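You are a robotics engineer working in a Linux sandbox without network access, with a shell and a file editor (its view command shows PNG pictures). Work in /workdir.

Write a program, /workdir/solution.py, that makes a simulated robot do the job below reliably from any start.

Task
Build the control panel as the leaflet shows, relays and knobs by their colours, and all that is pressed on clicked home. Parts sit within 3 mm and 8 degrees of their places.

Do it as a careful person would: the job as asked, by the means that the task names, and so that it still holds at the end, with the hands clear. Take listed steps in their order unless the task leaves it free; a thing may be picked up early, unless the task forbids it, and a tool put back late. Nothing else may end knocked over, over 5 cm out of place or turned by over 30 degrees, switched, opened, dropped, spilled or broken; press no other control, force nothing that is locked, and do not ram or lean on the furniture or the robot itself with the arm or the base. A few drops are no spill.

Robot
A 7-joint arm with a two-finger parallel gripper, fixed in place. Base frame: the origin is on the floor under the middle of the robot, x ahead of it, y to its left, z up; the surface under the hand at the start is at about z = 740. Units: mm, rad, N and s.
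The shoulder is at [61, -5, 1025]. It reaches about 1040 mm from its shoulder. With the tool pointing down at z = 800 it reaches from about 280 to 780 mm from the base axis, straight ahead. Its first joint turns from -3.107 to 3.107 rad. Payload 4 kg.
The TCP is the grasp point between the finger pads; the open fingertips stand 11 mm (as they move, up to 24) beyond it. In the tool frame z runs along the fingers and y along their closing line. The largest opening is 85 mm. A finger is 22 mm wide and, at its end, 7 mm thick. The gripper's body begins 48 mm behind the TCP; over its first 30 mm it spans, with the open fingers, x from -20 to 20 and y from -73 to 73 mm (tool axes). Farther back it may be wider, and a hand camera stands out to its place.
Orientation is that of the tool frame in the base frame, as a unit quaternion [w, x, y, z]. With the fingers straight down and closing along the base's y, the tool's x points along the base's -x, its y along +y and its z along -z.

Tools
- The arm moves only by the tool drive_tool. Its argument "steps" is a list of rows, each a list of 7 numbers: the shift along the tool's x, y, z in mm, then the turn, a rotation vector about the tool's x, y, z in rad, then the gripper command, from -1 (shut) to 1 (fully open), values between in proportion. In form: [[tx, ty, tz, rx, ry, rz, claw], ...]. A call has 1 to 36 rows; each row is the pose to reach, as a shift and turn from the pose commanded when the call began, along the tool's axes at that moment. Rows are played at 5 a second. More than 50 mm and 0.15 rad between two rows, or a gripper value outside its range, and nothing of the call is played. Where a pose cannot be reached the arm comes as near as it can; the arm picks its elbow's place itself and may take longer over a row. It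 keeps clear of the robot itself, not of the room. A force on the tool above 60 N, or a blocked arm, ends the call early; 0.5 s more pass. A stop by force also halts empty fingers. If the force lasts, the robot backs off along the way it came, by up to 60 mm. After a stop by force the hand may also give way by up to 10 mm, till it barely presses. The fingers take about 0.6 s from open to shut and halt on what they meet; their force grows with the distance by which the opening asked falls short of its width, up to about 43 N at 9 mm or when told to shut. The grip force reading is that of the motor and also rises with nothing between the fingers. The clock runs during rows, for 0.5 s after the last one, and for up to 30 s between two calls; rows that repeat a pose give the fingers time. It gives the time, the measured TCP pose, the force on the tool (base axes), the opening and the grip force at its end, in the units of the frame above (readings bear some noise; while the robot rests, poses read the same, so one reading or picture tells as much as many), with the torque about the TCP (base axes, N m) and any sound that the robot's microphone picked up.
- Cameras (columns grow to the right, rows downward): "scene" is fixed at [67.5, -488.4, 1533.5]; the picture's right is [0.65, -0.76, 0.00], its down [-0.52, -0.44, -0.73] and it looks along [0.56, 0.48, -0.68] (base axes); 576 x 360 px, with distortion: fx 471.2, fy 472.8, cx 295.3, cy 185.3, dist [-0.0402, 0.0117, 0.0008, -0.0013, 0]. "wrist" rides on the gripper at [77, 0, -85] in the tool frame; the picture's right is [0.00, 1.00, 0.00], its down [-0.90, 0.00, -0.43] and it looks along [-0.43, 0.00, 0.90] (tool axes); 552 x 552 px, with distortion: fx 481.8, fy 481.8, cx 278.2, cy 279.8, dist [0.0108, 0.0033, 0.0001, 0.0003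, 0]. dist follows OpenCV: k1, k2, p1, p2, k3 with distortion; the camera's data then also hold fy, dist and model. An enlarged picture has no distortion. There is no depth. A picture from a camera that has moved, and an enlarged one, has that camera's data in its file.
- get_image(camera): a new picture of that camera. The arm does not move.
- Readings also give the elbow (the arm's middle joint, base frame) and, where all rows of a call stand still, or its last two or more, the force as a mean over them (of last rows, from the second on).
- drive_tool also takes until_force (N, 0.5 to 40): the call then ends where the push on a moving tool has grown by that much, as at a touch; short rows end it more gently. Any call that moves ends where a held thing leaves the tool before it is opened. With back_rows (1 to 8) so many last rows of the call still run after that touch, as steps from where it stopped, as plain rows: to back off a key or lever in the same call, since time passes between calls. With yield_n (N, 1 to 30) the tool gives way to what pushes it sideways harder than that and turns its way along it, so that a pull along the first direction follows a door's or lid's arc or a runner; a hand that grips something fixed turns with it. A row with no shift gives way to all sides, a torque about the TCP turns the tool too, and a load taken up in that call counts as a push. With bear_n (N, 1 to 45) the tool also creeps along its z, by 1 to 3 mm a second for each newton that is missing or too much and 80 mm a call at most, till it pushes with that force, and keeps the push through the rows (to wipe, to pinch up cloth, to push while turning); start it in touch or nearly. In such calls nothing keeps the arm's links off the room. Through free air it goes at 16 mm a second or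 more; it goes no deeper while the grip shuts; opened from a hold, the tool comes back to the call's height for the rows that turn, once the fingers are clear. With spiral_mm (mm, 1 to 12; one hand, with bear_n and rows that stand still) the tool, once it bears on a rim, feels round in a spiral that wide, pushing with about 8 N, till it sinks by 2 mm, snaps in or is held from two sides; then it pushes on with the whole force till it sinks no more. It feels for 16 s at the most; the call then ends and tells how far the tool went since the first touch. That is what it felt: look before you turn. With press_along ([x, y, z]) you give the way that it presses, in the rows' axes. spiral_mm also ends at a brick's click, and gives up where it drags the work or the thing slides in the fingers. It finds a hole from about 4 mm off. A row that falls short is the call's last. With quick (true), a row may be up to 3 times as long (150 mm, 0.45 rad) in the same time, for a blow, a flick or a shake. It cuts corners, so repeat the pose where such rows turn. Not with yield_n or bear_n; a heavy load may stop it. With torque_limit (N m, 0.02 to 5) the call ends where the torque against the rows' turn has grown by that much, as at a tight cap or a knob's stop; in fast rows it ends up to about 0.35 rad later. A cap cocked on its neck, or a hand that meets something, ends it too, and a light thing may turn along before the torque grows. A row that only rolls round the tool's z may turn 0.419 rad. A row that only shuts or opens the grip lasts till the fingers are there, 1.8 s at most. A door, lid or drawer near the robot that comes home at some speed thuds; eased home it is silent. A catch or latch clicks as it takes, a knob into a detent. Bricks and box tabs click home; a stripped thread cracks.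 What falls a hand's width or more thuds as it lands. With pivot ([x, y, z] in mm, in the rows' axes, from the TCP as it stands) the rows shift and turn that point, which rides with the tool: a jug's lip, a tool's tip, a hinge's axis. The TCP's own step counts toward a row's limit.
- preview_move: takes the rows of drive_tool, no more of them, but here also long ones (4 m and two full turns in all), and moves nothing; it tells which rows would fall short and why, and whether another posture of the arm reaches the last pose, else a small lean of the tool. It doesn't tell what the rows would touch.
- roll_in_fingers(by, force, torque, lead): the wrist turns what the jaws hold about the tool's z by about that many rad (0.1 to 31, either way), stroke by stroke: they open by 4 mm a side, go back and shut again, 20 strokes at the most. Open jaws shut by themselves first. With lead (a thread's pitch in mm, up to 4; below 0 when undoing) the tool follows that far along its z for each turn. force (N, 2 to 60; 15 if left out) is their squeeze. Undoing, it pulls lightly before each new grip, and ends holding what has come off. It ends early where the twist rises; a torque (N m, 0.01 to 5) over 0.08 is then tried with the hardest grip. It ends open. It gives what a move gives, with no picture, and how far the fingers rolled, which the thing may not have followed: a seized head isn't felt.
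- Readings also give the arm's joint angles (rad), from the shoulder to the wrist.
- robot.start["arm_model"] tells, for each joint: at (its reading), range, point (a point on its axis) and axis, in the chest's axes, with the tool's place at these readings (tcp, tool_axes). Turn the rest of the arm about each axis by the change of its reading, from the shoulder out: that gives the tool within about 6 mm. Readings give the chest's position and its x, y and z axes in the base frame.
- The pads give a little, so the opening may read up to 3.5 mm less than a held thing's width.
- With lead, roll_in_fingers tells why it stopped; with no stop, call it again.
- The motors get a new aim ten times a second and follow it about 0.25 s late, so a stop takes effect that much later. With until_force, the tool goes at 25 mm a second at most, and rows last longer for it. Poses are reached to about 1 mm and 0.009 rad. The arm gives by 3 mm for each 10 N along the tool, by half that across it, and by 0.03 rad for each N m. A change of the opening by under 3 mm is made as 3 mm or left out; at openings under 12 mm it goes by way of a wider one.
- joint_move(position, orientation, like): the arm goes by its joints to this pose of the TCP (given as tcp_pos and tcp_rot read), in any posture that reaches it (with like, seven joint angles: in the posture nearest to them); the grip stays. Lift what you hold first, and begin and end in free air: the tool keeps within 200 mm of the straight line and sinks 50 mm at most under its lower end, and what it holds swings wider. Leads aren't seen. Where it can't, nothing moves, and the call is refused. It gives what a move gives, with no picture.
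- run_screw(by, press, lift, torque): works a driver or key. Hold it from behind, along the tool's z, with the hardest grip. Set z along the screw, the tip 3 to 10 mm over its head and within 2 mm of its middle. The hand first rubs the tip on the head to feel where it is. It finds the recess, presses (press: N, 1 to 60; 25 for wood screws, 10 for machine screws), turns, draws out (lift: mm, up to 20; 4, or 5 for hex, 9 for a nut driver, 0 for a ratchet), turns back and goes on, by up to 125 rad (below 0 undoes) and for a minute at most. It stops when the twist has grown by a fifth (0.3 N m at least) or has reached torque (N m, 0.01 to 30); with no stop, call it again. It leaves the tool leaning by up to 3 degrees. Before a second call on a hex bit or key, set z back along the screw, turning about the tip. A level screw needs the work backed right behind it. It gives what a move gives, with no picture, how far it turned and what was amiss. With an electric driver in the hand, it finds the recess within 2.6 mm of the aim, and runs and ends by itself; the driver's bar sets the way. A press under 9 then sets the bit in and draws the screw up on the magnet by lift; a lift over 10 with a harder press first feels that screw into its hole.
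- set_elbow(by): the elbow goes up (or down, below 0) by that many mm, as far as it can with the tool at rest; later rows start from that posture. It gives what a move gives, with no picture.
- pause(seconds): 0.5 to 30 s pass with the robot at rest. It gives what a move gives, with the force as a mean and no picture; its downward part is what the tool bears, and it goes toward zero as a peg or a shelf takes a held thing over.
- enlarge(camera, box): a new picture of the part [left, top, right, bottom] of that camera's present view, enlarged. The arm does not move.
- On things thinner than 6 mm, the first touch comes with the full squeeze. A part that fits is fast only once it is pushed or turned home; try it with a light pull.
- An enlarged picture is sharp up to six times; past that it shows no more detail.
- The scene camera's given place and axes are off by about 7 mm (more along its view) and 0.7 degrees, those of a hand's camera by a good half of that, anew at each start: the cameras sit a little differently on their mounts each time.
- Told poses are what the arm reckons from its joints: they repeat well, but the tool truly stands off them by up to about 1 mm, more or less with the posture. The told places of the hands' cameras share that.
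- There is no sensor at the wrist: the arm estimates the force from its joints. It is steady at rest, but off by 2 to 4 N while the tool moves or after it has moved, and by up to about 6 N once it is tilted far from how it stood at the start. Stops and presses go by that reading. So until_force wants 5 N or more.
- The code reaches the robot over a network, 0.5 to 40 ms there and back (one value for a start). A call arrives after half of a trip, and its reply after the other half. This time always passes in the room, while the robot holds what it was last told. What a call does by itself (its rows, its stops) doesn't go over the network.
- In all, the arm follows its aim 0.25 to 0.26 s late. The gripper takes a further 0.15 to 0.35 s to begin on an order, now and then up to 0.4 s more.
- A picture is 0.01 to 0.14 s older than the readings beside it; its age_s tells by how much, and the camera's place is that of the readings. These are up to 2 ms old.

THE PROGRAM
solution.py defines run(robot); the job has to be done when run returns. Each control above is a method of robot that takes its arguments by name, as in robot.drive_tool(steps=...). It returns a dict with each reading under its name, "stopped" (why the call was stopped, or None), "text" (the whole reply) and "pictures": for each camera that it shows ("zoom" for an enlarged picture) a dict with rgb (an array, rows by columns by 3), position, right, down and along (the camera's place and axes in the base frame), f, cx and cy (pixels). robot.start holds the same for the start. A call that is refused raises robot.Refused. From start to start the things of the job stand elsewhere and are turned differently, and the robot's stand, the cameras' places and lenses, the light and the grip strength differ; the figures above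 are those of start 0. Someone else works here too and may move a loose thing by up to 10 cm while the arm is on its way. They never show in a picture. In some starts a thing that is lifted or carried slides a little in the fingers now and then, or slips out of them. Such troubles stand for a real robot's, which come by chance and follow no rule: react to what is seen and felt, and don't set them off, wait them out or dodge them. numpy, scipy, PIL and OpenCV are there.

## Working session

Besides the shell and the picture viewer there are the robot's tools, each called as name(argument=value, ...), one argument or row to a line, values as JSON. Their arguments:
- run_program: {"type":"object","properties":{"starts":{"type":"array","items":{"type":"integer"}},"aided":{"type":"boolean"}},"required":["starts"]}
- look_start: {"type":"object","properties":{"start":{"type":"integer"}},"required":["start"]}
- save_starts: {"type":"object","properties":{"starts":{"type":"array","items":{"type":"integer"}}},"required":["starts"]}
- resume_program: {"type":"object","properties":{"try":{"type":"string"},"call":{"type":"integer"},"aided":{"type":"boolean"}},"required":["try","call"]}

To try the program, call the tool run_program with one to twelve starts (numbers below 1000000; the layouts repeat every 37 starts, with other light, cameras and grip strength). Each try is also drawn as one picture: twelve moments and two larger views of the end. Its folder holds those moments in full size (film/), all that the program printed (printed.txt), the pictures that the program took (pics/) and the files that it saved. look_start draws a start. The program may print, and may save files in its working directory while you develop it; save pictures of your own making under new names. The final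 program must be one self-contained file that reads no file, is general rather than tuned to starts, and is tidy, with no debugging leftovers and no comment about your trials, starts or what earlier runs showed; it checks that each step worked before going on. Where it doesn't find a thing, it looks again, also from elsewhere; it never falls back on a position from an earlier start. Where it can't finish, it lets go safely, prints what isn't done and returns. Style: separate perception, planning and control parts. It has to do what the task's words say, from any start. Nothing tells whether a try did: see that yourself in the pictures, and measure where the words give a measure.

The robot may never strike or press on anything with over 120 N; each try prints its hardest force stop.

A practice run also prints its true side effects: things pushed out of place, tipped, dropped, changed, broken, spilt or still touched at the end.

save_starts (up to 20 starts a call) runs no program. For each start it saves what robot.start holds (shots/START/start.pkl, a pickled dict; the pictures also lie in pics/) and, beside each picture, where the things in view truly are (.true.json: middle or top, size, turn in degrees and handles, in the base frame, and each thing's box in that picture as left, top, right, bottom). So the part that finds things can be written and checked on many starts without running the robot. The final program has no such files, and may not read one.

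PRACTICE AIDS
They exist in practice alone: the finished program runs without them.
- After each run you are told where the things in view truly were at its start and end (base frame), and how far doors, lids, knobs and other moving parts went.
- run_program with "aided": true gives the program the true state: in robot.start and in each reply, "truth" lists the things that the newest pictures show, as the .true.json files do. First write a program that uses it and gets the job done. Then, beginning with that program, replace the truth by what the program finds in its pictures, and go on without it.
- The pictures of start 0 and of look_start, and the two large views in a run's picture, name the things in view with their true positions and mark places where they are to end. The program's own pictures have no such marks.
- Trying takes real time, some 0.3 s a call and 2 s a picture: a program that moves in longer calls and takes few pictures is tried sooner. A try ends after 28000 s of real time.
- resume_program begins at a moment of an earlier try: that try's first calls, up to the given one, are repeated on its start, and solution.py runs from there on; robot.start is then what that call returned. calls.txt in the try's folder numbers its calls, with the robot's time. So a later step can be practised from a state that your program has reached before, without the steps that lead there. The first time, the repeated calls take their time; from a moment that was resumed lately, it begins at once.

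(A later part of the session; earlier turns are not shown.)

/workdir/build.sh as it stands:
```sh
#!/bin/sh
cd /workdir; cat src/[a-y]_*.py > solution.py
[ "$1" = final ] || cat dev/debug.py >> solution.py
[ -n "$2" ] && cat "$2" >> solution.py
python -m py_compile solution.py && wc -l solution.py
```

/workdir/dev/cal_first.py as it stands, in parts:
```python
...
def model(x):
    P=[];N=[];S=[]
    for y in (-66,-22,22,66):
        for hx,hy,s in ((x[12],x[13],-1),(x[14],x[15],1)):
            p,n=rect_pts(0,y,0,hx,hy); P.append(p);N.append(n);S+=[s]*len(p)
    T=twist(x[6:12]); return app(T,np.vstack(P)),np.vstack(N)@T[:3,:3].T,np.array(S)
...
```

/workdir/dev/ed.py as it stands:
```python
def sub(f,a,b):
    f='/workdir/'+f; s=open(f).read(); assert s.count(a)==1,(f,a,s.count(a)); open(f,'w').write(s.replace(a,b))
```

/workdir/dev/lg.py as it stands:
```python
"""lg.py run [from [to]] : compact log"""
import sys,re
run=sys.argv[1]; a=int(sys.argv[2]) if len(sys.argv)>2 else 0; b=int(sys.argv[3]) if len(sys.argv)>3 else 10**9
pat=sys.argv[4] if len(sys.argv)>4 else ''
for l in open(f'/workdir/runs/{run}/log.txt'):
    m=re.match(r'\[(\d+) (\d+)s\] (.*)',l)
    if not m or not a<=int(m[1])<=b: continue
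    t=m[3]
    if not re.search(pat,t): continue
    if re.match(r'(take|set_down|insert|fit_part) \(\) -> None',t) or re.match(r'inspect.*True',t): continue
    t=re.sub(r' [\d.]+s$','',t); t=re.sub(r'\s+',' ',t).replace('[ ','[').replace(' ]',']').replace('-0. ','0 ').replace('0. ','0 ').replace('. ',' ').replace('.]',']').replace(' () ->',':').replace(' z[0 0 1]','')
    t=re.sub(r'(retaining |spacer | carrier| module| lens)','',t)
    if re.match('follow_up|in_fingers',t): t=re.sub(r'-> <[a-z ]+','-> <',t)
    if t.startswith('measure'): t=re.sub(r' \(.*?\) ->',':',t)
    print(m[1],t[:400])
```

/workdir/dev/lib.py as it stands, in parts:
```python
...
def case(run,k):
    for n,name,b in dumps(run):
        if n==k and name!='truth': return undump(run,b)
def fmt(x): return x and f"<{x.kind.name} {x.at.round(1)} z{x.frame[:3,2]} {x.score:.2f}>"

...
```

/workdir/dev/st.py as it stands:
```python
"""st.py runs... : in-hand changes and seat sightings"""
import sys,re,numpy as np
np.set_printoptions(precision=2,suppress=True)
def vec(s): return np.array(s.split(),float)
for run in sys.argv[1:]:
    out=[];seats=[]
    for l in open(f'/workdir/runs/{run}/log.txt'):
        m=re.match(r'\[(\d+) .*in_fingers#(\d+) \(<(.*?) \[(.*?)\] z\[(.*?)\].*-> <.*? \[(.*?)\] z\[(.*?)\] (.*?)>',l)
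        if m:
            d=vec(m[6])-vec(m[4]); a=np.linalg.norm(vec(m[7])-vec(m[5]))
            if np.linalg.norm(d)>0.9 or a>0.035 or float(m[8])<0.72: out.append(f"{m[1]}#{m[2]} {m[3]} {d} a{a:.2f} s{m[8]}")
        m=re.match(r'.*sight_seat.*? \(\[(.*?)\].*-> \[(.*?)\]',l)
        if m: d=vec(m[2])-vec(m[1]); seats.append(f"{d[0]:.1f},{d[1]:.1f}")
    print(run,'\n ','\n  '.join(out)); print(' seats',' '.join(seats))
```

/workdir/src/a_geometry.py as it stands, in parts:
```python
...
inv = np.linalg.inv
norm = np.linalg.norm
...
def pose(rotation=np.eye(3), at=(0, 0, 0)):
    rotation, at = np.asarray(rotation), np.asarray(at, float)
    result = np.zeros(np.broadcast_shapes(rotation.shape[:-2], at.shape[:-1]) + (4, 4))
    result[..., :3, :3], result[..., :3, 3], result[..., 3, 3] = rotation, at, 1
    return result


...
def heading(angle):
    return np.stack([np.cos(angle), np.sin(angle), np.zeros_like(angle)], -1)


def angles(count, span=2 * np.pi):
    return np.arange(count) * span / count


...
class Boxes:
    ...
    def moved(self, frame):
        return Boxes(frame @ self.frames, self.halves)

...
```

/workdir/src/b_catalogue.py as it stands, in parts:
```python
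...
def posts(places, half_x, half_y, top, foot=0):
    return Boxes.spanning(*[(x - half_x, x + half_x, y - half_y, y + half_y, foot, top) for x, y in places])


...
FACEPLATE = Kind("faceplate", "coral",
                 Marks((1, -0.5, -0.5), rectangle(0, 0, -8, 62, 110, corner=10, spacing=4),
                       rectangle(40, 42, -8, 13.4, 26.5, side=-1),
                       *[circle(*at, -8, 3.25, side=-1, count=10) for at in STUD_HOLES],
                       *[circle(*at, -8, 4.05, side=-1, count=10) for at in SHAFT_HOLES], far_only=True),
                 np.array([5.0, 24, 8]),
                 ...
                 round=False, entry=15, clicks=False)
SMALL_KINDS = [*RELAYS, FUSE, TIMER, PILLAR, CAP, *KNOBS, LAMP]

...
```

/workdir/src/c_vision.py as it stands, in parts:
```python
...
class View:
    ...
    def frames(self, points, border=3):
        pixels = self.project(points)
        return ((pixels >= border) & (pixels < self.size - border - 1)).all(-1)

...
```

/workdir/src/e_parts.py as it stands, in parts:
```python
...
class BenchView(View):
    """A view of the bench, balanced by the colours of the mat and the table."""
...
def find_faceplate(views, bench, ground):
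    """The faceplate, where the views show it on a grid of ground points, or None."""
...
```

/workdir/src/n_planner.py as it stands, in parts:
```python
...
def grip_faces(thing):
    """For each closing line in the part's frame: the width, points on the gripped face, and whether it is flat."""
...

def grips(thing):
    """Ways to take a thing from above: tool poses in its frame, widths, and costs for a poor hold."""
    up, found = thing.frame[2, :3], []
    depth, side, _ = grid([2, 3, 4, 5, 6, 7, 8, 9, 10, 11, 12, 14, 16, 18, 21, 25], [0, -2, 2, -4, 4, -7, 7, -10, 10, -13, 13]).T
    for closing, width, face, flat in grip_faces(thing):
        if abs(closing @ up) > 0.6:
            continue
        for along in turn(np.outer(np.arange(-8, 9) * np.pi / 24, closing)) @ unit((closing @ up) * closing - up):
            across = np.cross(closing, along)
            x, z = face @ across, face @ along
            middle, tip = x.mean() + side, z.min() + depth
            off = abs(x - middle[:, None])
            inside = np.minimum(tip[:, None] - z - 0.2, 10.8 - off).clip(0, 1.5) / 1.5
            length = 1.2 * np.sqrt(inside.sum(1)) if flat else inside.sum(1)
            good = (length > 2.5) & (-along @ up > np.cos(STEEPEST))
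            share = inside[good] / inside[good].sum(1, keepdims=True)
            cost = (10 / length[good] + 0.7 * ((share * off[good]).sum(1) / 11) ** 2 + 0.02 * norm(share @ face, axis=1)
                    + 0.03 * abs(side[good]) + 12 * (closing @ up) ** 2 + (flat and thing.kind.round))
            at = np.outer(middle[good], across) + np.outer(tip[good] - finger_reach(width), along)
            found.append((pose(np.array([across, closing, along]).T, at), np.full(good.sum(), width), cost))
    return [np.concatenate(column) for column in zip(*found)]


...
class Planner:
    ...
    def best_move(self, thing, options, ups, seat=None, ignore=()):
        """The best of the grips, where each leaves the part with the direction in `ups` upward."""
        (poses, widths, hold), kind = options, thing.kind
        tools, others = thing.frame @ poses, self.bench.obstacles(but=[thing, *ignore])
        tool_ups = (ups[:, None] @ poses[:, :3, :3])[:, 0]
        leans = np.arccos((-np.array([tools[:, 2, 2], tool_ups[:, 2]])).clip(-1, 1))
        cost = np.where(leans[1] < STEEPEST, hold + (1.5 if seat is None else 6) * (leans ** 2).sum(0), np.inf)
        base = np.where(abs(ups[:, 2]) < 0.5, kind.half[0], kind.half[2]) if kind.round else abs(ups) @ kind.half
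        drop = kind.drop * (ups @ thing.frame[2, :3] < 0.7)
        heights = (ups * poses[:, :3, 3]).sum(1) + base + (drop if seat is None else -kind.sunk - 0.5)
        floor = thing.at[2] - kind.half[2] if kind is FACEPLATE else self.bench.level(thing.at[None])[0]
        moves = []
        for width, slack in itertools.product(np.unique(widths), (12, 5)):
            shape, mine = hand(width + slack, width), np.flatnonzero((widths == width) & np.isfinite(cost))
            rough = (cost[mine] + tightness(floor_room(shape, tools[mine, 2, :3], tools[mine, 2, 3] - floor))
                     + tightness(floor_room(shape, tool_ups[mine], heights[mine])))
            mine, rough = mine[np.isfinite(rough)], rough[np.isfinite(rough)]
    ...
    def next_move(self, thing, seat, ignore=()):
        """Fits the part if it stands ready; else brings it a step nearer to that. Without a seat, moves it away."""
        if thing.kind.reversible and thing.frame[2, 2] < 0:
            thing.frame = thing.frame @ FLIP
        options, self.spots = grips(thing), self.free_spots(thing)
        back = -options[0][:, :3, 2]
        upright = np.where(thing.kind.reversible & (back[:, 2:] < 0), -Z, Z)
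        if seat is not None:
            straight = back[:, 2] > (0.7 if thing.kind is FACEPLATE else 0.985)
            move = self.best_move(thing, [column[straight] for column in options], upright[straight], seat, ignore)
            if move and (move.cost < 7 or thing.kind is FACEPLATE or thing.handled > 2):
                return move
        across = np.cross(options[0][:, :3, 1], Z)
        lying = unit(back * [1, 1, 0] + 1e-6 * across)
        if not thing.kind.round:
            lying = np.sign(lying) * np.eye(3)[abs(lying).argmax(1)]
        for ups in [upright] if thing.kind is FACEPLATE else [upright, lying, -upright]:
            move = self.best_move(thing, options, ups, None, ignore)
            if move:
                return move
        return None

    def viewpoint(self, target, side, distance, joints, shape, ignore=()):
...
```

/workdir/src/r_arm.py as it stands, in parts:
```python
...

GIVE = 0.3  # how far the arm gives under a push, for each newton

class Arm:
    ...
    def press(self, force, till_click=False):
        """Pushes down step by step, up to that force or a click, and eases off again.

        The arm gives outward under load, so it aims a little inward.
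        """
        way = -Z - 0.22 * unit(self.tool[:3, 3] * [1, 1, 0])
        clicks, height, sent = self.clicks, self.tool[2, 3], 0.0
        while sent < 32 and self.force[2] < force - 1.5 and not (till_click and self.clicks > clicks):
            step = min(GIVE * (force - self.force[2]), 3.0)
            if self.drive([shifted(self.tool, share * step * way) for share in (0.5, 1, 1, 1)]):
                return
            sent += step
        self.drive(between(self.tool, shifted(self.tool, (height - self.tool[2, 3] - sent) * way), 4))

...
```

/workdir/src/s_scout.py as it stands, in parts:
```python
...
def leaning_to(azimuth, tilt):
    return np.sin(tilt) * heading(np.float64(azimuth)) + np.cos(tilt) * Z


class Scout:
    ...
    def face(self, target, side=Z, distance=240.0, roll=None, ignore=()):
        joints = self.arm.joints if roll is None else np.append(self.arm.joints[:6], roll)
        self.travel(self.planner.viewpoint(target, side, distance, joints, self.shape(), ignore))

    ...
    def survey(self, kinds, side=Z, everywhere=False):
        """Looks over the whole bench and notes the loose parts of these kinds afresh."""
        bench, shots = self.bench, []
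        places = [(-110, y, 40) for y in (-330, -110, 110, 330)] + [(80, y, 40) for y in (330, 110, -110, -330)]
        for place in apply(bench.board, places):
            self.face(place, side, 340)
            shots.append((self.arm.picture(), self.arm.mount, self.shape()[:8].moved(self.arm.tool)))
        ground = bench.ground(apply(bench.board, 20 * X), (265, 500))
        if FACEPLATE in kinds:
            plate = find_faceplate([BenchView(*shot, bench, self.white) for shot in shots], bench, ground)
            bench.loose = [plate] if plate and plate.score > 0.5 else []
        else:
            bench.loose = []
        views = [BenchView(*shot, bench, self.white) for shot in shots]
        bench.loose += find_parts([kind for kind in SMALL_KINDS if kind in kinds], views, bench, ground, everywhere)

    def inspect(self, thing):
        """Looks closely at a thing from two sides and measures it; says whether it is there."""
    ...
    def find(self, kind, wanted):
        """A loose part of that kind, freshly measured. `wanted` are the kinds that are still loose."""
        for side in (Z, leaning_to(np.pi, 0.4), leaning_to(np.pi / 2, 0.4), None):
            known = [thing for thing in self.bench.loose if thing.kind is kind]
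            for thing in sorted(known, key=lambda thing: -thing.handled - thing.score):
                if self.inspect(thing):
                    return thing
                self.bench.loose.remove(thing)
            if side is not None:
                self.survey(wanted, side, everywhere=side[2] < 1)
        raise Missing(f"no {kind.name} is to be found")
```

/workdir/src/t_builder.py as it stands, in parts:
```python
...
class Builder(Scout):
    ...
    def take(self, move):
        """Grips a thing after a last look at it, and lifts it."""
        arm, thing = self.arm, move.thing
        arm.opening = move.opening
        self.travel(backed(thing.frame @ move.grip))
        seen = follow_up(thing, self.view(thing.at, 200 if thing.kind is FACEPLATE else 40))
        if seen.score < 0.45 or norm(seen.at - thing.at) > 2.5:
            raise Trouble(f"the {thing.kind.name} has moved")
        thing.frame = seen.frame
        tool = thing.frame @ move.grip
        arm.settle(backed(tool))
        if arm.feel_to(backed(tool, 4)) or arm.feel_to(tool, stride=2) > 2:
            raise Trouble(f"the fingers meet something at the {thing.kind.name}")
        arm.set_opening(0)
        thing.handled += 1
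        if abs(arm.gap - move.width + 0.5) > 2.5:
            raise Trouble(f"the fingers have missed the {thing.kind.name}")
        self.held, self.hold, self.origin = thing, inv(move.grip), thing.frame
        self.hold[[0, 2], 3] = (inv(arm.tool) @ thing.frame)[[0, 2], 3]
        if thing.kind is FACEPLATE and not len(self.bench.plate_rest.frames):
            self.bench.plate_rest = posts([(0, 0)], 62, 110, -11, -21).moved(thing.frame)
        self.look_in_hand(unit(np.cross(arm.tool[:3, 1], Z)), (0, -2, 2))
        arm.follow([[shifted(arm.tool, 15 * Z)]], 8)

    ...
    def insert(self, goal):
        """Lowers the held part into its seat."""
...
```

```bash
cd /workdir && cp -r src /tmp/src_run019 && cat > /tmp/e1.py <<'EOF'
import sys; sys.path.insert(0,'dev')
from ed import sub
# 1 plate rest
sub('src/b_catalogue.py','''SMALL_KINDS = [''','''PLATE_REST = posts([(0, 65), (0, -65)], 41, 5, -11, -21)  # the strips that it lies on at first
SMALL_KINDS = [''')
sub('src/t_builder.py','''        if thing.kind is FACEPLATE and not len(self.bench.plate_rest.frames):
            self.bench.plate_rest = posts([(0, 0)], 62, 110, -11, -21).moved(thing.frame)
''','')
sub('src/s_scout.py','''        if FACEPLATE in kinds:
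            plate = find_faceplate([BenchView(*shot, bench, self.white) for shot in shots], bench, ground)
            bench.loose = [plate] if plate and plate.score > 0.5 else []
        else:
            bench.loose = []
''','''        plate = FACEPLATE in kinds and find_faceplate([BenchView(*shot, bench, self.white) for shot in shots], bench, ground)
        bench.loose = [plate] if plate and plate.score > 0.5 else []
        if bench.loose and not len(bench.plate_rest.frames):
            bench.plate_rest = PLATE_REST.moved(plate.frame)
''')
# 2, 3 grips
sub('src/n_planner.py','''def grips(thing):
    """Ways to take a thing from above: tool poses in its frame, widths, and costs for a poor hold."""''','''def askew_faces(thing):
    """The same for any level closing line; a part that is gripped askew may turn to suit the pads."""
    up = thing.frame[2, :3]
    for closing in heading(angles(36)) @ thing.frame[:3, :3]:
        yield closing, np.ptp(thing.kind.model.vertices @ closing).round(), np.outer(range(-3, 4), np.cross(up, closing)), False


def grips(thing, faces):
    """Ways to take a thing from above: tool poses in its frame, widths, and costs for a poor hold."""''')
sub('src/n_planner.py','in grip_faces(thing):','in faces:')
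sub('src/n_planner.py','''            inside = np.minimum(tip[:, None] - z - 0.2, 10.8 - off).clip(0, 1.5) / 1.5
''','''            sideways = 0 if flat else np.ptp(x) / norm(face[-1] - face[0])  # a round side rolls out of a shallow grip
            inside = np.minimum((tip[:, None] - z - 0.2 - sideways) / (1.5 + 2 * sideways), (10.8 - off) / 1.5).clip(0, 1)
''')
sub('src/n_planner.py','''        base = np.where(abs(ups[:, 2]) < 0.5, kind.half[0], kind.half[2]) if kind.round else abs(ups) @ kind.half
''','''        base = norm(ups[:, :2], axis=1) * kind.half[0] + abs(ups[:, 2]) * kind.half[2] if kind.round else abs(ups) @ kind.half
''')
sub('src/n_planner.py','grips(thing), self.free_spots','grips(thing, grip_faces(thing)), self.free_spots')
sub('src/n_planner.py','''        for ups in [upright] if thing.kind is FACEPLATE else [upright, lying, -upright]:
            move = self.best_move(thing, options, ups, None, ignore)
            if move:
                return move
        return None
''','''        for ups in (upright, lying, -upright):
            move = self.best_move(thing, options, ups, None, ignore)
            if move or thing.kind is FACEPLATE:
                return move
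        options = grips(thing, askew_faces(thing))
        return self.best_move(thing, options, np.tile(thing.frame[2, :3], (len(options[0]), 1)), None, ignore)
''')
# 4 press
sub('src/r_arm.py','GIVE = 0.3 ','GIVE = 0.5 ')
sub('src/r_arm.py','sent < 32','sent < 45')
sub('src/r_arm.py','self.force[2]), 3.0)','self.force[2]), 3.5)')
# 5 find
sub('src/s_scout.py','''        for side in (Z, leaning_to(np.pi, 0.4), leaning_to(np.pi / 2, 0.4), None):
            known = [thing for thing in self.bench.loose if thing.kind is kind]
            for thing in sorted(known, key=lambda thing: -thing.handled - thing.score):
                if self.inspect(thing):
                    return thing
                self.bench.loose.remove(thing)
            if side is not None:
                self.survey(wanted, side, everywhere=side[2] < 1)
''','''        for side in (None, Z, leaning_to(np.pi, 0.4), leaning_to(np.pi / 2, 0.4)):
            if side is not None:
                self.survey(wanted, side, everywhere=side[2] < 1)
            known = [thing for thing in self.bench.loose if thing.kind is kind]
            for thing in sorted(known, key=lambda thing: -thing.handled - thing.score):
                if self.inspect(thing):
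                    return thing
                self.bench.loose.remove(thing)
                if side is None:
                    break
''')
EOF
python /tmp/e1.py && cat > /tmp/t1.py <<'EOF'
import sys; sys.path.insert(0,'dev'); exec(open('dev/lib.py').read())
ln = lambda T: np.degrees(np.arccos(-T[2, 2].clip(-1, 1)))
def fm(x): return x and f"<move {ln(x.thing.frame@x.grip):.0f}/{ln(x.goal@x.grip):.0f} w{x.width:.0f}+{x.opening-x.width:.0f} c{x.cost:.1f} hold{inv(x.grip)[:3,3]} to{x.goal[:3,3]} up{x.goal[2,2]:.0f} fits={x.fits}>"
for run,k in (('019_start3',188),('019_start8',216),('019_start6',133)):
    (pl,thing,seat),_=case(run,k)
    if len(pl.bench.plate_rest.frames):
        f=pl.bench.plate_rest.frames[0]@pose(at=16*Z); pl.bench.plate_rest=PLATE_REST.moved(f)
    t=time.time(); m=pl.next_move(thing,seat); print(run,fmt(thing),fm(m),round(time.time()-t,1))
EOF
python /tmp/t1.py; python dev/lg.py 019_start6 0 2000 'next_move#133'
```

```text
019_start3 <retaining cap [665.6 189.7 758.2] z[0.96 0.27 0.  ] 0.86> <move 0/0 w15+12 c3.8 hold[ 0.   -0.   19.64] to[552.16 219.84 758.15] up0 fits=False> 0.7
019_start8 <lamp lens [ 727.9 -131.   748.1] z[0.67 0.74 0.  ] 0.86> <move 15/15 w21+12 c4.3 hold[-7.   -0.   19.66] to[ 517.3  -250.64  758.15] up0 fits=False> 1.6
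019_start6 <spacer pillar [733.5  -3.  752.3] z[0.96 0.   0.26] 0.95> <move 15/0 w15+12 c2.1 hold[-0.1   0.   20.06] to[ 608.91 -185.71  757.8 ] up0 fits=False> 0.4
528 next_move#133: <move 15/0 w15+12 c1.8 hold[-0.1 0 22.1] to[608.9 -185.7 757.8] up0 fits=False>
```

```bash
cd /workdir && cat > /tmp/e2.py <<'EOF'
import sys; sys.path.insert(0,'dev')
from ed import sub
sub('src/n_planner.py','''    up = thing.frame[2, :3]
    for closing in heading(angles(36)) @ thing.frame[:3, :3]:
        yield closing, np.ptp(thing.kind.model.vertices @ closing).round(), np.outer(range(-3, 4), np.cross(up, closing)), False
''','''    vertices = thing.kind.model.vertices
    for closing in heading(angles(36)) @ thing.frame[:3, :3]:
        out = vertices @ closing
        touched = vertices[out < out.min() + 0.3].mean(0), vertices[out > out.max() - 0.3].mean(0)
        yield closing, np.ptp(out).round(), np.linspace(*touched, 3), False
''')
sub('src/n_planner.py','np.ptp(x) / norm(face[-1] - face[0])','norm(along[:2])')
EOF
python /tmp/e2.py && python /tmp/t1.py && ./build.sh
```

```text
019_start3 <retaining cap [665.6 189.7 758.2] z[0.96 0.27 0.  ] 0.86> <move 0/0 w15+12 c3.8 hold[ 0.   -0.   19.64] to[552.16 219.84 758.15] up0 fits=False> 0.7
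019_start8 <lamp lens [ 727.9 -131.   748.1] z[0.67 0.74 0.  ] 0.86> <move 8/7 w20+12 c6.8 hold[ 3.93 -0.   19.39] to[ 517.3  -250.64  758.15] up0 fits=False> 0.9
019_start6 <spacer pillar [733.5  -3.  752.3] z[0.96 0.   0.26] 0.95> <move 15/0 w15+12 c2.1 hold[-0.1   0.   20.06] to[ 608.91 -185.71  757.8 ] up0 fits=False> 0.4
1647 solution.py
```

run_program(
  starts=[8,3,12,13,14,15,16,17],
)

```text
start 8: the program ran to its end; ended at 1354 s after 897 calls; force stops 0; side effects: none; picture: runs/022_start8/film.png
truly, at the start (base frame, mm): spacer pillar middle [476.0, -91.0, 767.0], turned 21.0 degrees; spacer pillar middle [713.0, -8.0, 767.0], turned 158.0 degrees; spacer pillar middle [361.0, 317.0, 747.0], turned -95.0 degrees; spacer pillar middle [420.0, 367.0, 757.0], turned -107.0 degrees; faceplate middle [643.0, 229.0, 769.0], turned -90.0 degrees; blue relay middle [679.0, -227.0, 759.0], turned -5.0 degrees; orange relay middle [637.0, -270.0, 759.0], turned 180.0 degrees; white relay middle [597.0, -316.0, 759.0], turned -40.0 degrees; yellow relay middle [596.0, -410.0, 759.0], turned -52.0 degrees; fuse carrier middle [417.0, -24.0, 758.0], turned -156.0 degrees; fuse carrier middle [547.0, -364.0, 758.0], turned 9.0 degrees; timer module middle [464.0, -369.0, 762.0], turned 44.0 degrees; retaining cap middle [521.0, 121.0, 757.0], turned 23.0 degrees; retaining cap middle [419.0, 35.0, 757.0], turned -123.0 degrees; retaining cap middle [417.0, 198.0, 757.0], turned 58.0 degrees; retaining cap middle [498.0, 253.0, 757.0], turned 127.0 degrees
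truly, at the end (base frame, mm): spacer pillar middle [534.0, 53.0, 785.0], turned 76.0 degrees; faceplate middle [582.0, -43.0, 811.0], turned -90.0 degrees; timer module middle [622.0, -1.0, 786.0], turned -90.0 degrees; retaining cap middle [534.0, -139.0, 813.0], turned 38.0 degrees; retaining cap middle [630.0, 53.0, 813.0], turned -123.0 degrees; retaining cap middle [534.0, 53.0, 813.0], turned 44.0 degrees; retaining cap middle [630.0, -139.0, 813.0], turned 83.0 degrees; teal knob middle [540.0, -43.0, 814.0], turned 74.0 degrees; purple knob middle [540.0, -98.0, 814.0], turned 25.0 degrees; white knob middle [540.0, 12.0, 814.0], turned 144.0 degrees; pilot lamp lens middle [582.0, -139.0, 815.0], turned -86.0 degrees; panel chassis middle [582.0, -43.0, 783.0], turned -90.0 degrees; control panel board middle [551.0, -43.0, 750.0], turned -90.0 degrees; panel leaflet middle [846.0, -43.0, 873.0], turned -90.0 degrees
lamp lens: the fingers have missed the lamp lens; trying again
The control panel is built.
cpu 61

start 3: the program ran to its end; ended at 1595 s after 1032 calls; force stops 0; side effects: none; picture: runs/022_start3/film.png
truly, at the start (base frame, mm): spacer pillar middle [599.0, 158.0, 767.0], turned 77.0 degrees; spacer pillar middle [521.0, -65.0, 767.0], turned 6.0 degrees; spacer pillar middle [516.0, 330.0, 767.0], turned -146.0 degrees; spacer pillar middle [602.0, 403.0, 767.0], turned 18.0 degrees; faceplate middle [693.0, 279.0, 769.0], turned -90.0 degrees; blue relay middle [763.0, -138.0, 759.0], turned -23.0 degrees; orange relay middle [676.0, -212.0, 759.0], turned -61.0 degrees; white relay middle [736.0, -262.0, 759.0], turned -78.0 degrees; yellow relay middle [614.0, -348.0, 759.0], turned 30.0 degrees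; fuse carrier middle [761.0, -8.0, 758.0], turned -59.0 degrees; fuse carrier middle [664.0, -259.0, 758.0], turned -112.0 degrees; timer module middle [666.0, -333.0, 762.0], turned 88.0 degrees; retaining cap middle [515.0, 19.0, 757.0], turned 86.0 degrees; retaining cap middle [458.0, -32.0, 757.0], turned -93.0 degrees; retaining cap middle [404.0, 80.0, 748.0], turned -43.0 degrees; retaining cap middle [425.0, 361.0, 748.0], turned -90.0 degrees
truly, at the end (base frame, mm): spacer pillar middle [584.0, 103.0, 785.0], turned 79.0 degrees; spacer pillar middle [679.0, 103.0, 785.0], turned -13.0 degrees; faceplate middle [632.0, 7.0, 811.0], turned -90.0 degrees; timer module middle [672.0, 49.0, 786.0], turned -90.0 degrees; retaining cap middle [680.0, 103.0, 813.0], turned 86.0 degrees; retaining cap middle [680.0, -89.0, 813.0], turned -93.0 degrees; retaining cap middle [584.0, 103.0, 813.0], turned -149.0 degrees; retaining cap middle [584.0, -89.0, 813.0], turned 3.0 degrees; teal knob middle [590.0, 7.0, 814.0], turned -109.0 degrees; purple knob middle [590.0, -48.0, 814.0], turned -135.0 degrees; white knob middle [590.0, 62.0, 814.0], turned -118.0 degrees; pilot lamp lens middle [632.0, -89.0, 815.0], turned -24.0 degrees; panel chassis middle [632.0, 7.0, 783.0], turned -90.0 degrees; control panel board middle [601.0, 7.0, 750.0], turned -90.0 degrees; panel leaflet middle [896.0, 7.0, 873.0], turned -90.0 degrees
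yellow relay: stopped in row 26: the held thing left the tool; the commanded pose is now the measured one; trying again
white relay: stopped in row 9: the held thing left the tool; the commanded pose is now the measured one; trying again
fuse carrier: the fuse carrier has moved; trying again
The control panel is built.
cpu 92

start 12: the program ran to its end; ended at 1590 s after 1050 calls; force stops 0; side effects: none; picture: runs/022_start12/film.png
truly, at the start (base frame, mm): spacer pillar middle [491.0, -23.0, 767.0], turned 39.0 degrees; spacer pillar middle [466.0, -138.0, 767.0], turned -180.0 degrees; spacer pillar middle [463.0, 260.0, 767.0], turned -178.0 degrees; spacer pillar middle [452.0, 45.0, 767.0], turned -149.0 degrees; faceplate middle [693.0, 229.0, 769.0], turned -90.0 degrees; blue relay middle [751.0, -158.0, 759.0], turned -15.0 degrees; orange relay middle [695.0, -292.0, 759.0], turned -13.0 degrees; white relay middle [700.0, -337.0, 759.0], turned 81.0 degrees; yellow relay middle [607.0, -379.0, 759.0], turned -130.0 degrees; fuse carrier middle [762.0, -326.0, 758.0], turned 102.0 degrees; fuse carrier middle [653.0, -412.0, 758.0], turned -105.0 degrees; timer module middle [525.0, -377.0, 762.0], turned -70.0 degrees; retaining cap middle [518.0, 71.0, 757.0], turned -69.0 degrees; retaining cap middle [477.0, 128.0, 757.0], turned 162.0 degrees; retaining cap middle [407.0, 182.0, 747.0], turned -112.0 degrees; retaining cap middle [540.0, 297.0, 757.0], turned 83.0 degrees
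truly, at the end (base frame, mm): spacer pillar middle [585.0, 53.0, 785.0], turned -151.0 degrees; spacer pillar middle [680.0, 53.0, 785.0], turned -150.0 degrees; faceplate middle [632.0, -43.0, 811.0], turned -90.0 degrees; timer module middle [672.0, -1.0, 786.0], turned -90.0 degrees; retaining cap middle [680.0, 53.0, 813.0], turned -84.0 degrees; retaining cap middle [584.0, 53.0, 813.0], turned 148.0 degrees; retaining cap middle [680.0, -139.0, 813.0], turned -123.0 degrees; retaining cap middle [584.0, -139.0, 813.0], turned 23.0 degrees; teal knob middle [590.0, -43.0, 814.0], turned -30.0 degrees; purple knob middle [590.0, -98.0, 814.0], turned -15.0 degrees; white knob middle [590.0, 12.0, 814.0], turned -57.0 degrees; pilot lamp lens middle [632.0, -139.0, 815.0], turned -23.0 degrees; panel chassis middle [632.0, -43.0, 783.0], turned -90.0 degrees; control panel board middle [601.0, -43.0, 750.0], turned -90.0 degrees; panel leaflet middle [889.0, -42.0, 873.0], turned -90.0 degrees
blue relay: the blue relay has moved; trying again
fuse carrier: stopped in row 4: the held thing left the tool; the commanded pose is now the measured one; trying again
white knob: stopped in row 8: the held thing left the tool; the commanded pose is now the measured one; trying again
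The control panel is built.
cpu 70

start 13: the program ran to its end; ended at 1242 s after 852 calls; force stops 1, the hardest at 60 N; side effects: none; picture: runs/022_start13/film.png
truly, at the start (base frame, mm): spacer pillar middle [580.0, 201.0, 767.0], turned 174.0 degrees; spacer pillar middle [486.0, 338.0, 767.0], turned -137.0 degrees; spacer pillar middle [779.0, 354.0, 757.0], turned 129.0 degrees; spacer pillar middle [410.0, 189.0, 747.0], turned -102.0 degrees; faceplate middle [693.0, 329.0, 769.0], turned -90.0 degrees; blue relay middle [663.0, -113.0, 759.0], turned 23.0 degrees; orange relay middle [693.0, -187.0, 759.0], turned -93.0 degrees; white relay middle [711.0, -225.0, 763.0], turned -90.0 degrees; yellow relay middle [711.0, -281.0, 763.0], turned -90.0 degrees; fuse carrier middle [751.0, -97.0, 758.0], turned -107.0 degrees; fuse carrier middle [509.0, -209.0, 758.0], turned 138.0 degrees; timer module middle [622.0, -273.0, 762.0], turned 158.0 degrees; retaining cap middle [529.0, 117.0, 757.0], turned -57.0 degrees; retaining cap middle [753.0, 110.0, 757.0], turned -111.0 degrees; retaining cap middle [589.0, 385.0, 757.0], turned -40.0 degrees; retaining cap middle [532.0, 410.0, 757.0], turned -81.0 degrees
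truly, at the end (base frame, mm): spacer pillar middle [680.0, -39.0, 785.0], turned -159.0 degrees; spacer pillar middle [585.0, -39.0, 785.0], turned 153.0 degrees; faceplate middle [632.0, 57.0, 811.0], turned -90.0 degrees; timer module middle [672.0, 99.0, 786.0], turned -90.0 degrees; retaining cap middle [680.0, -39.0, 813.0], turned -58.0 degrees; retaining cap middle [584.0, -39.0, 813.0], turned -111.0 degrees; retaining cap middle [584.0, 153.0, 813.0], turned -69.0 degrees; retaining cap middle [680.0, 153.0, 813.0], turned -111.0 degrees; teal knob middle [590.0, 57.0, 814.0], turned 176.0 degrees; purple knob middle [590.0, 2.0, 814.0], turned -125.0 degrees; white knob middle [590.0, 112.0, 814.0], turned 21.0 degrees; pilot lamp lens middle [632.0, -39.0, 815.0], turned 25.0 degrees; panel chassis middle [632.0, 57.0, 783.0], turned -90.0 degrees; control panel board middle [601.0, 57.0, 750.0], turned -90.0 degrees; panel leaflet middle [890.0, 80.0, 873.0], turned -93.0 degrees
yellow relay: the yellow relay has moved; trying again
The control panel is built.
cpu 59

start 14: the program ran to its end; ended at 1279 s after 859 calls; force stops 0; side effects: none; picture: runs/022_start14/film.png
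truly, at the start (base frame, mm): spacer pillar middle [486.0, 267.0, 767.0], turned -122.0 degrees; spacer pillar middle [530.0, 370.0, 767.0], turned -44.0 degrees; spacer pillar middle [712.0, 246.0, 767.0], turned 28.0 degrees; spacer pillar middle [470.0, 455.0, 767.0], turned 139.0 degrees; faceplate middle [643.0, 379.0, 769.0], turned -90.0 degrees; blue relay middle [631.0, -39.0, 759.0], turned 51.0 degrees; orange relay middle [661.0, -119.0, 763.0], turned -90.0 degrees; white relay middle [630.0, -153.0, 759.0], turned -43.0 degrees; yellow relay middle [615.0, -265.0, 759.0], turned -32.0 degrees; fuse carrier middle [705.0, -53.0, 758.0], turned -24.0 degrees; fuse carrier middle [561.0, -175.0, 758.0], turned -51.0 degrees; timer module middle [430.0, -171.0, 762.0], turned 154.0 degrees; retaining cap middle [440.0, 148.0, 757.0], turned -152.0 degrees; retaining cap middle [399.0, 245.0, 757.0], turned 178.0 degrees; retaining cap middle [391.0, 540.0, 747.0], turned -97.0 degrees; retaining cap middle [392.0, 199.0, 757.0], turned 83.0 degrees
truly, at the end (base frame, mm): spacer pillar middle [534.0, 12.0, 785.0], turned -151.0 degrees; spacer pillar middle [534.0, 203.0, 785.0], turned 74.0 degrees; spacer pillar middle [630.0, 12.0, 785.0], turned 6.0 degrees; faceplate middle [581.0, 108.0, 811.0], turned -90.0 degrees; timer module middle [622.0, 150.0, 786.0], turned -90.0 degrees; retaining cap middle [534.0, 204.0, 813.0], turned -151.0 degrees; retaining cap middle [630.0, 12.0, 813.0], turned 133.0 degrees; retaining cap middle [630.0, 204.0, 813.0], turned -150.0 degrees; retaining cap middle [534.0, 12.0, 813.0], turned 53.0 degrees; teal knob middle [540.0, 108.0, 814.0], turned 149.0 degrees; purple knob middle [540.0, 53.0, 814.0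], turned 3.0 degrees; white knob middle [540.0, 163.0, 814.0], turned -141.0 degrees; pilot lamp lens middle [581.0, 12.0, 815.0], turned -15.0 degrees; panel chassis middle [582.0, 108.0, 783.0], turned -90.0 degrees; control panel board middle [551.0, 107.0, 750.0], turned -90.0 degrees; panel leaflet middle [839.0, 140.0, 873.0], turned -90.0 degrees
The control panel is built.
cpu 59

start 15: the program ran to its end; ended at 1470 s after 982 calls; force stops 1, the hardest at 60 N; side effects: none; picture: runs/022_start15/film.png
truly, at the start (base frame, mm): spacer pillar middle [455.0, 100.0, 767.0], turned 4.0 degrees; spacer pillar middle [462.0, 206.0, 767.0], turned 86.0 degrees; spacer pillar middle [731.0, 226.0, 757.0], turned 91.0 degrees; spacer pillar middle [488.0, 315.0, 767.0], turned -26.0 degrees; faceplate middle [643.0, 229.0, 769.0], turned -90.0 degrees; blue relay middle [693.0, -213.0, 759.0], turned 107.0 degrees; orange relay middle [679.0, -282.0, 759.0], turned -137.0 degrees; white relay middle [635.0, -343.0, 759.0], turned -13.0 degrees; yellow relay middle [686.0, -359.0, 759.0], turned 37.0 degrees; fuse carrier middle [669.0, -38.0, 758.0], turned -14.0 degrees; fuse carrier middle [424.0, -301.0, 758.0], turned -38.0 degrees; timer module middle [468.0, -349.0, 762.0], turned 104.0 degrees; retaining cap middle [484.0, 38.0, 757.0], turned 136.0 degrees; retaining cap middle [369.0, -82.0, 747.0], turned 7.0 degrees; retaining cap middle [395.0, 305.0, 757.0], turned 52.0 degrees; retaining cap middle [359.0, 131.0, 747.0], turned 20.0 degrees
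truly, at the end (base frame, mm): spacer pillar middle [534.0, 52.0, 785.0], turned -12.0 degrees; spacer pillar middle [535.0, -139.0, 785.0], turned 62.0 degrees; spacer pillar middle [630.0, 53.0, 785.0], turned -71.0 degrees; faceplate middle [582.0, -43.0, 811.0], turned -90.0 degrees; timer module middle [622.0, -1.0, 786.0], turned -90.0 degrees; retaining cap middle [630.0, 53.0, 813.0], turned 151.0 degrees; retaining cap middle [630.0, -139.0, 813.0], turned 7.0 degrees; retaining cap middle [534.0, -139.0, 813.0], turned -9.0 degrees; retaining cap middle [534.0, 53.0, 813.0], turned 127.0 degrees; teal knob middle [540.0, -43.0, 814.0], turned 139.0 degrees; purple knob middle [540.0, -98.0, 814.0], turned -46.0 degrees; white knob middle [540.0, 12.0, 814.0], turned 172.0 degrees; pilot lamp lens middle [582.0, -139.0, 815.0], turned 86.0 degrees; panel chassis middle [582.0, -43.0, 783.0], turned -90.0 degrees; control panel board middle [551.0, -43.0, 750.0], turned -90.0 degrees; panel leaflet middle [836.0, -56.0, 873.0], turned -92.0 degrees
blue relay: stopped in row 14: the held thing left the tool; the commanded pose is now the measured one; trying again
retaining cap: stopped in row 12: the held thing left the tool; the commanded pose is now the measured one; trying again
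retaining cap: the retaining cap has moved; trying again
The control panel is built.
cpu 65

start 16: the program ran to its end; ended at 1369 s after 905 calls; force stops 1, the hardest at 60 N; side effects: none; picture: runs/022_start16/film.png
truly, at the start (base frame, mm): spacer pillar middle [431.0, 72.0, 767.0], turned -25.0 degrees; spacer pillar middle [647.0, 75.0, 767.0], turned 154.0 degrees; spacer pillar middle [372.0, 190.0, 767.0], turned 13.0 degrees; spacer pillar middle [321.0, 277.0, 757.0], turned 77.0 degrees; faceplate middle [593.0, 379.0, 769.0], turned -90.0 degrees; blue relay middle [637.0, -79.0, 759.0], turned 23.0 degrees; orange relay middle [611.0, -119.0, 763.0], turned -90.0 degrees; white relay middle [649.0, -147.0, 759.0], turned 136.0 degrees; yellow relay middle [631.0, -242.0, 759.0], turned 161.0 degrees; fuse carrier middle [375.0, -13.0, 759.0], turned 107.0 degrees; fuse carrier middle [349.0, -141.0, 759.0], turned 90.0 degrees; timer module middle [511.0, -195.0, 762.0], turned -180.0 degrees; retaining cap middle [437.0, 150.0, 757.0], turned 6.0 degrees; retaining cap middle [310.0, 236.0, 747.0], turned 127.0 degrees; retaining cap middle [320.0, 181.0, 747.0], turned -69.0 degrees; retaining cap middle [384.0, 425.0, 757.0], turned -40.0 degrees
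truly, at the end (base frame, mm): spacer pillar middle [484.0, 12.0, 785.0], turned -40.0 degrees; spacer pillar middle [580.0, 12.0, 785.0], turned 72.0 degrees; spacer pillar middle [484.0, 203.0, 785.0], turned 44.0 degrees; faceplate middle [532.0, 107.0, 811.0], turned -90.0 degrees; timer module middle [572.0, 149.0, 786.0], turned -90.0 degrees; retaining cap middle [484.0, 203.0, 813.0], turned 20.0 degrees; retaining cap middle [580.0, 203.0, 813.0], turned -30.0 degrees; retaining cap middle [484.0, 11.0, 813.0], turned -70.0 degrees; retaining cap middle [580.0, 11.0, 813.0], turned -85.0 degrees; teal knob middle [490.0, 107.0, 814.0], turned 102.0 degrees; purple knob middle [490.0, 52.0, 814.0], turned -151.0 degrees; white knob middle [490.0, 162.0, 814.0], turned -174.0 degrees; pilot lamp lens middle [531.0, 11.0, 815.0], turned -105.0 degrees; panel chassis middle [532.0, 107.0, 783.0], turned -90.0 degrees; control panel board middle [501.0, 107.0, 750.0], turned -90.0 degrees; panel leaflet middle [796.0, 107.0, 873.0], turned -90.0 degrees
The control panel is built.
cpu 63

start 17: the program ran to its end; ended at 1203 s after 812 calls; force stops 0; side effects: none; picture: runs/022_start17/film.png
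truly, at the start (base frame, mm): spacer pillar middle [449.0, 225.0, 767.0], turned 44.0 degrees; spacer pillar middle [409.0, 176.0, 767.0], turned 123.0 degrees; spacer pillar middle [687.0, 183.0, 767.0], turned -72.0 degrees; spacer pillar middle [366.0, 458.0, 757.0], turned 160.0 degrees; faceplate middle [643.0, 379.0, 769.0], turned -90.0 degrees; blue relay middle [661.0, -63.0, 763.0], turned -90.0 degrees; orange relay middle [661.0, -119.0, 763.0], turned -90.0 degrees; white relay middle [659.0, -161.0, 759.0], turned 33.0 degrees; yellow relay middle [662.0, -255.0, 759.0], turned 102.0 degrees; fuse carrier middle [586.0, -304.0, 752.0], turned -125.0 degrees; fuse carrier middle [606.0, -142.0, 758.0], turned 11.0 degrees; timer module middle [449.0, -156.0, 762.0], turned 94.0 degrees; retaining cap middle [487.0, 176.0, 757.0], turned 25.0 degrees; retaining cap middle [698.0, 221.0, 757.0], turned -69.0 degrees; retaining cap middle [391.0, 506.0, 757.0], turned 4.0 degrees; retaining cap middle [409.0, 329.0, 757.0], turned -142.0 degrees
truly, at the end (base frame, mm): spacer pillar middle [534.0, 203.0, 785.0], turned 29.0 degrees; faceplate middle [582.0, 107.0, 811.0], turned -90.0 degrees; timer module middle [622.0, 150.0, 786.0], turned -90.0 degrees; retaining cap middle [630.0, 12.0, 813.0], turned 25.0 degrees; retaining cap middle [630.0, 204.0, 813.0], turned -69.0 degrees; retaining cap middle [534.0, 12.0, 813.0], turned -106.0 degrees; retaining cap middle [534.0, 204.0, 813.0], turned -157.0 degrees; teal knob middle [540.0, 108.0, 814.0], turned 91.0 degrees; purple knob middle [540.0, 53.0, 814.0], turned -137.0 degrees; white knob middle [540.0, 163.0, 814.0], turned -142.0 degrees; pilot lamp lens middle [582.0, 11.0, 815.0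], turned -42.0 degrees; panel chassis middle [582.0, 108.0, 783.0], turned -90.0 degrees; control panel board middle [551.0, 107.0, 750.0], turned -90.0 degrees; panel leaflet middle [835.0, 96.0, 873.0], turned -91.0 degrees
yellow relay: stopped in row 5: the held thing left the tool; the commanded pose is now the measured one; trying again
The control panel is built.
cpu 54
```

```bash
cd /workdir; for d in runs/022_*; do echo $d snaps $(grep -c 'heard:.*snap' $d/moves.txt) thuds $(grep -c 'thud' $d/moves.txt); done; python dev/st.py $(ls runs | grep ^022_) | grep -v seats; ls runs/022_start12
```

```text
runs/022_start12 snaps 15 thuds 0
runs/022_start13 snaps 15 thuds 0
runs/022_start14 snaps 15 thuds 0
runs/022_start15 snaps 15 thuds 0
runs/022_start16 snaps 15 thuds 0
runs/022_start17 snaps 15 thuds 0
runs/022_start3 snaps 15 thuds 2
runs/022_start8 snaps 15 thuds 0
022_start12 
  67#25 orange relay [0.  1.1 0. ] a0.02 s0.91
  140#42 yellow relay [1.5 0.6 0. ] a0.01 s0.83
  162#48 yellow relay [ 0.  -0.1 -3.4] a0.01 s0.90
  219#63 blue relay [0.  1.4 0. ] a0.01 s0.91
  449#119 fuse carrier [0.  0.3 0. ] a0.00 s0.63
  897#232 white knob [0. 0. 2.] a0.00 s0.82
  959#245 purple knob [-0.2  0.1  0. ] a0.00 s0.69
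022_start13 
  69#26 orange relay [1.1 1.1 0. ] a0.01 s0.85
  90#32 orange relay [0. 0. 1.] a0.00 s0.72
  160#49 blue relay [-1.8 -1.3  0. ] a0.01 s0.87
  244#68 fuse carrier [ 0.7 -0.6  0. ] a0.01 s0.85
  334#90 fuse carrier [-0.2  0.   0. ] a0.00 s0.64
  509#135 spacer pillar [ 2.9 -0.6  0. ] a0.00 s0.56
  670#176 retaining cap [ 0.   0.  -0.1] a0.01 s0.71
  697#182 white knob [ 0.3 -0.3  0. ] a0.00 s0.71
  730#189 teal knob [ 0.4 -0.1  0. ] a0.00 s0.71
022_start14 
  84#28 yellow relay [-0.7  0.8  0. ] a0.01 s0.81
  138#40 blue relay [0.2 0.9 0. ] a0.01 s0.87
  241#64 fuse carrier [ 1.1 -1.4  0. ] a0.01 s0.82
022_start15 
  276#77 white relay [0.6 1.4 0. ] a0.01 s0.88
  418#111 fuse carrier [ 0.  -0.1  0. ] a0.02 s0.66
  440#117 fuse carrier [ 0.   0.  -1.6] a0.01 s0.91
  491#129 timer module [ 0.   0.  -4.3] a0.00 s0.87
  530#136 spacer pillar [0.  0.  1.9] a0.01 s0.98
  551#143 spacer pillar [ 0.  0. -1.] a0.02 s0.99
  640#170 retaining cap [-0.5  0.   0. ] a0.00 s0.54
  866#225 teal knob [0.  0.  1.6] a0.00 s0.79
022_start16 
  100#32 yellow relay [0.2 0.5 0. ] a0.01 s0.50
  151#44 blue relay [-1.  -0.8  0. ] a0.01 s0.91
  291#78 fuse carrier [ 0.1 -2.3  0. ] a0.00 s0.79
  566#149 retaining cap [1.2 0.2 0. ] a0.01 s0.89
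  687#178 retaining cap [-0.1  0.   0. ] a0.00 s0.55
  815#206 purple knob [0. 0. 0.] a0.00 s0.65
022_start17 
  323#86 fuse carrier [ 0.   0.  -1.6] a0.00 s0.88
  560#146 retaining cap [0. 0. 0.] a0.00 s0.52
022_start3 
  262#71 white relay [ 0.6 -1.3  0. ] a0.01 s0.85
  495#131 timer module [ 0.1 -0.2  0. ] a0.04 s0.86
  657#178 retaining cap [0.2 0.  0. ] a0.00 s0.65
  758#202 retaining cap [-0.1 -0.1  0. ] a0.00 s0.70
  943#241 purple knob [0.1 0.  0. ] a0.01 s0.71
022_start8 
  67#25 orange relay [0.6 1.3 0. ] a0.01 s0.87
  193#54 blue relay [0.8 1.9 0. ] a0.01 s0.85
  295#78 fuse carrier [ 1.9 -0.1  0. ] a0.00 s0.63
  520#133 spacer pillar [-1.3  0.1  0. ] a0.02 s0.82
calls.txt
dump.pkl
film
film.png
log.txt
moves.txt
pics
printed.txt
solution.py
```

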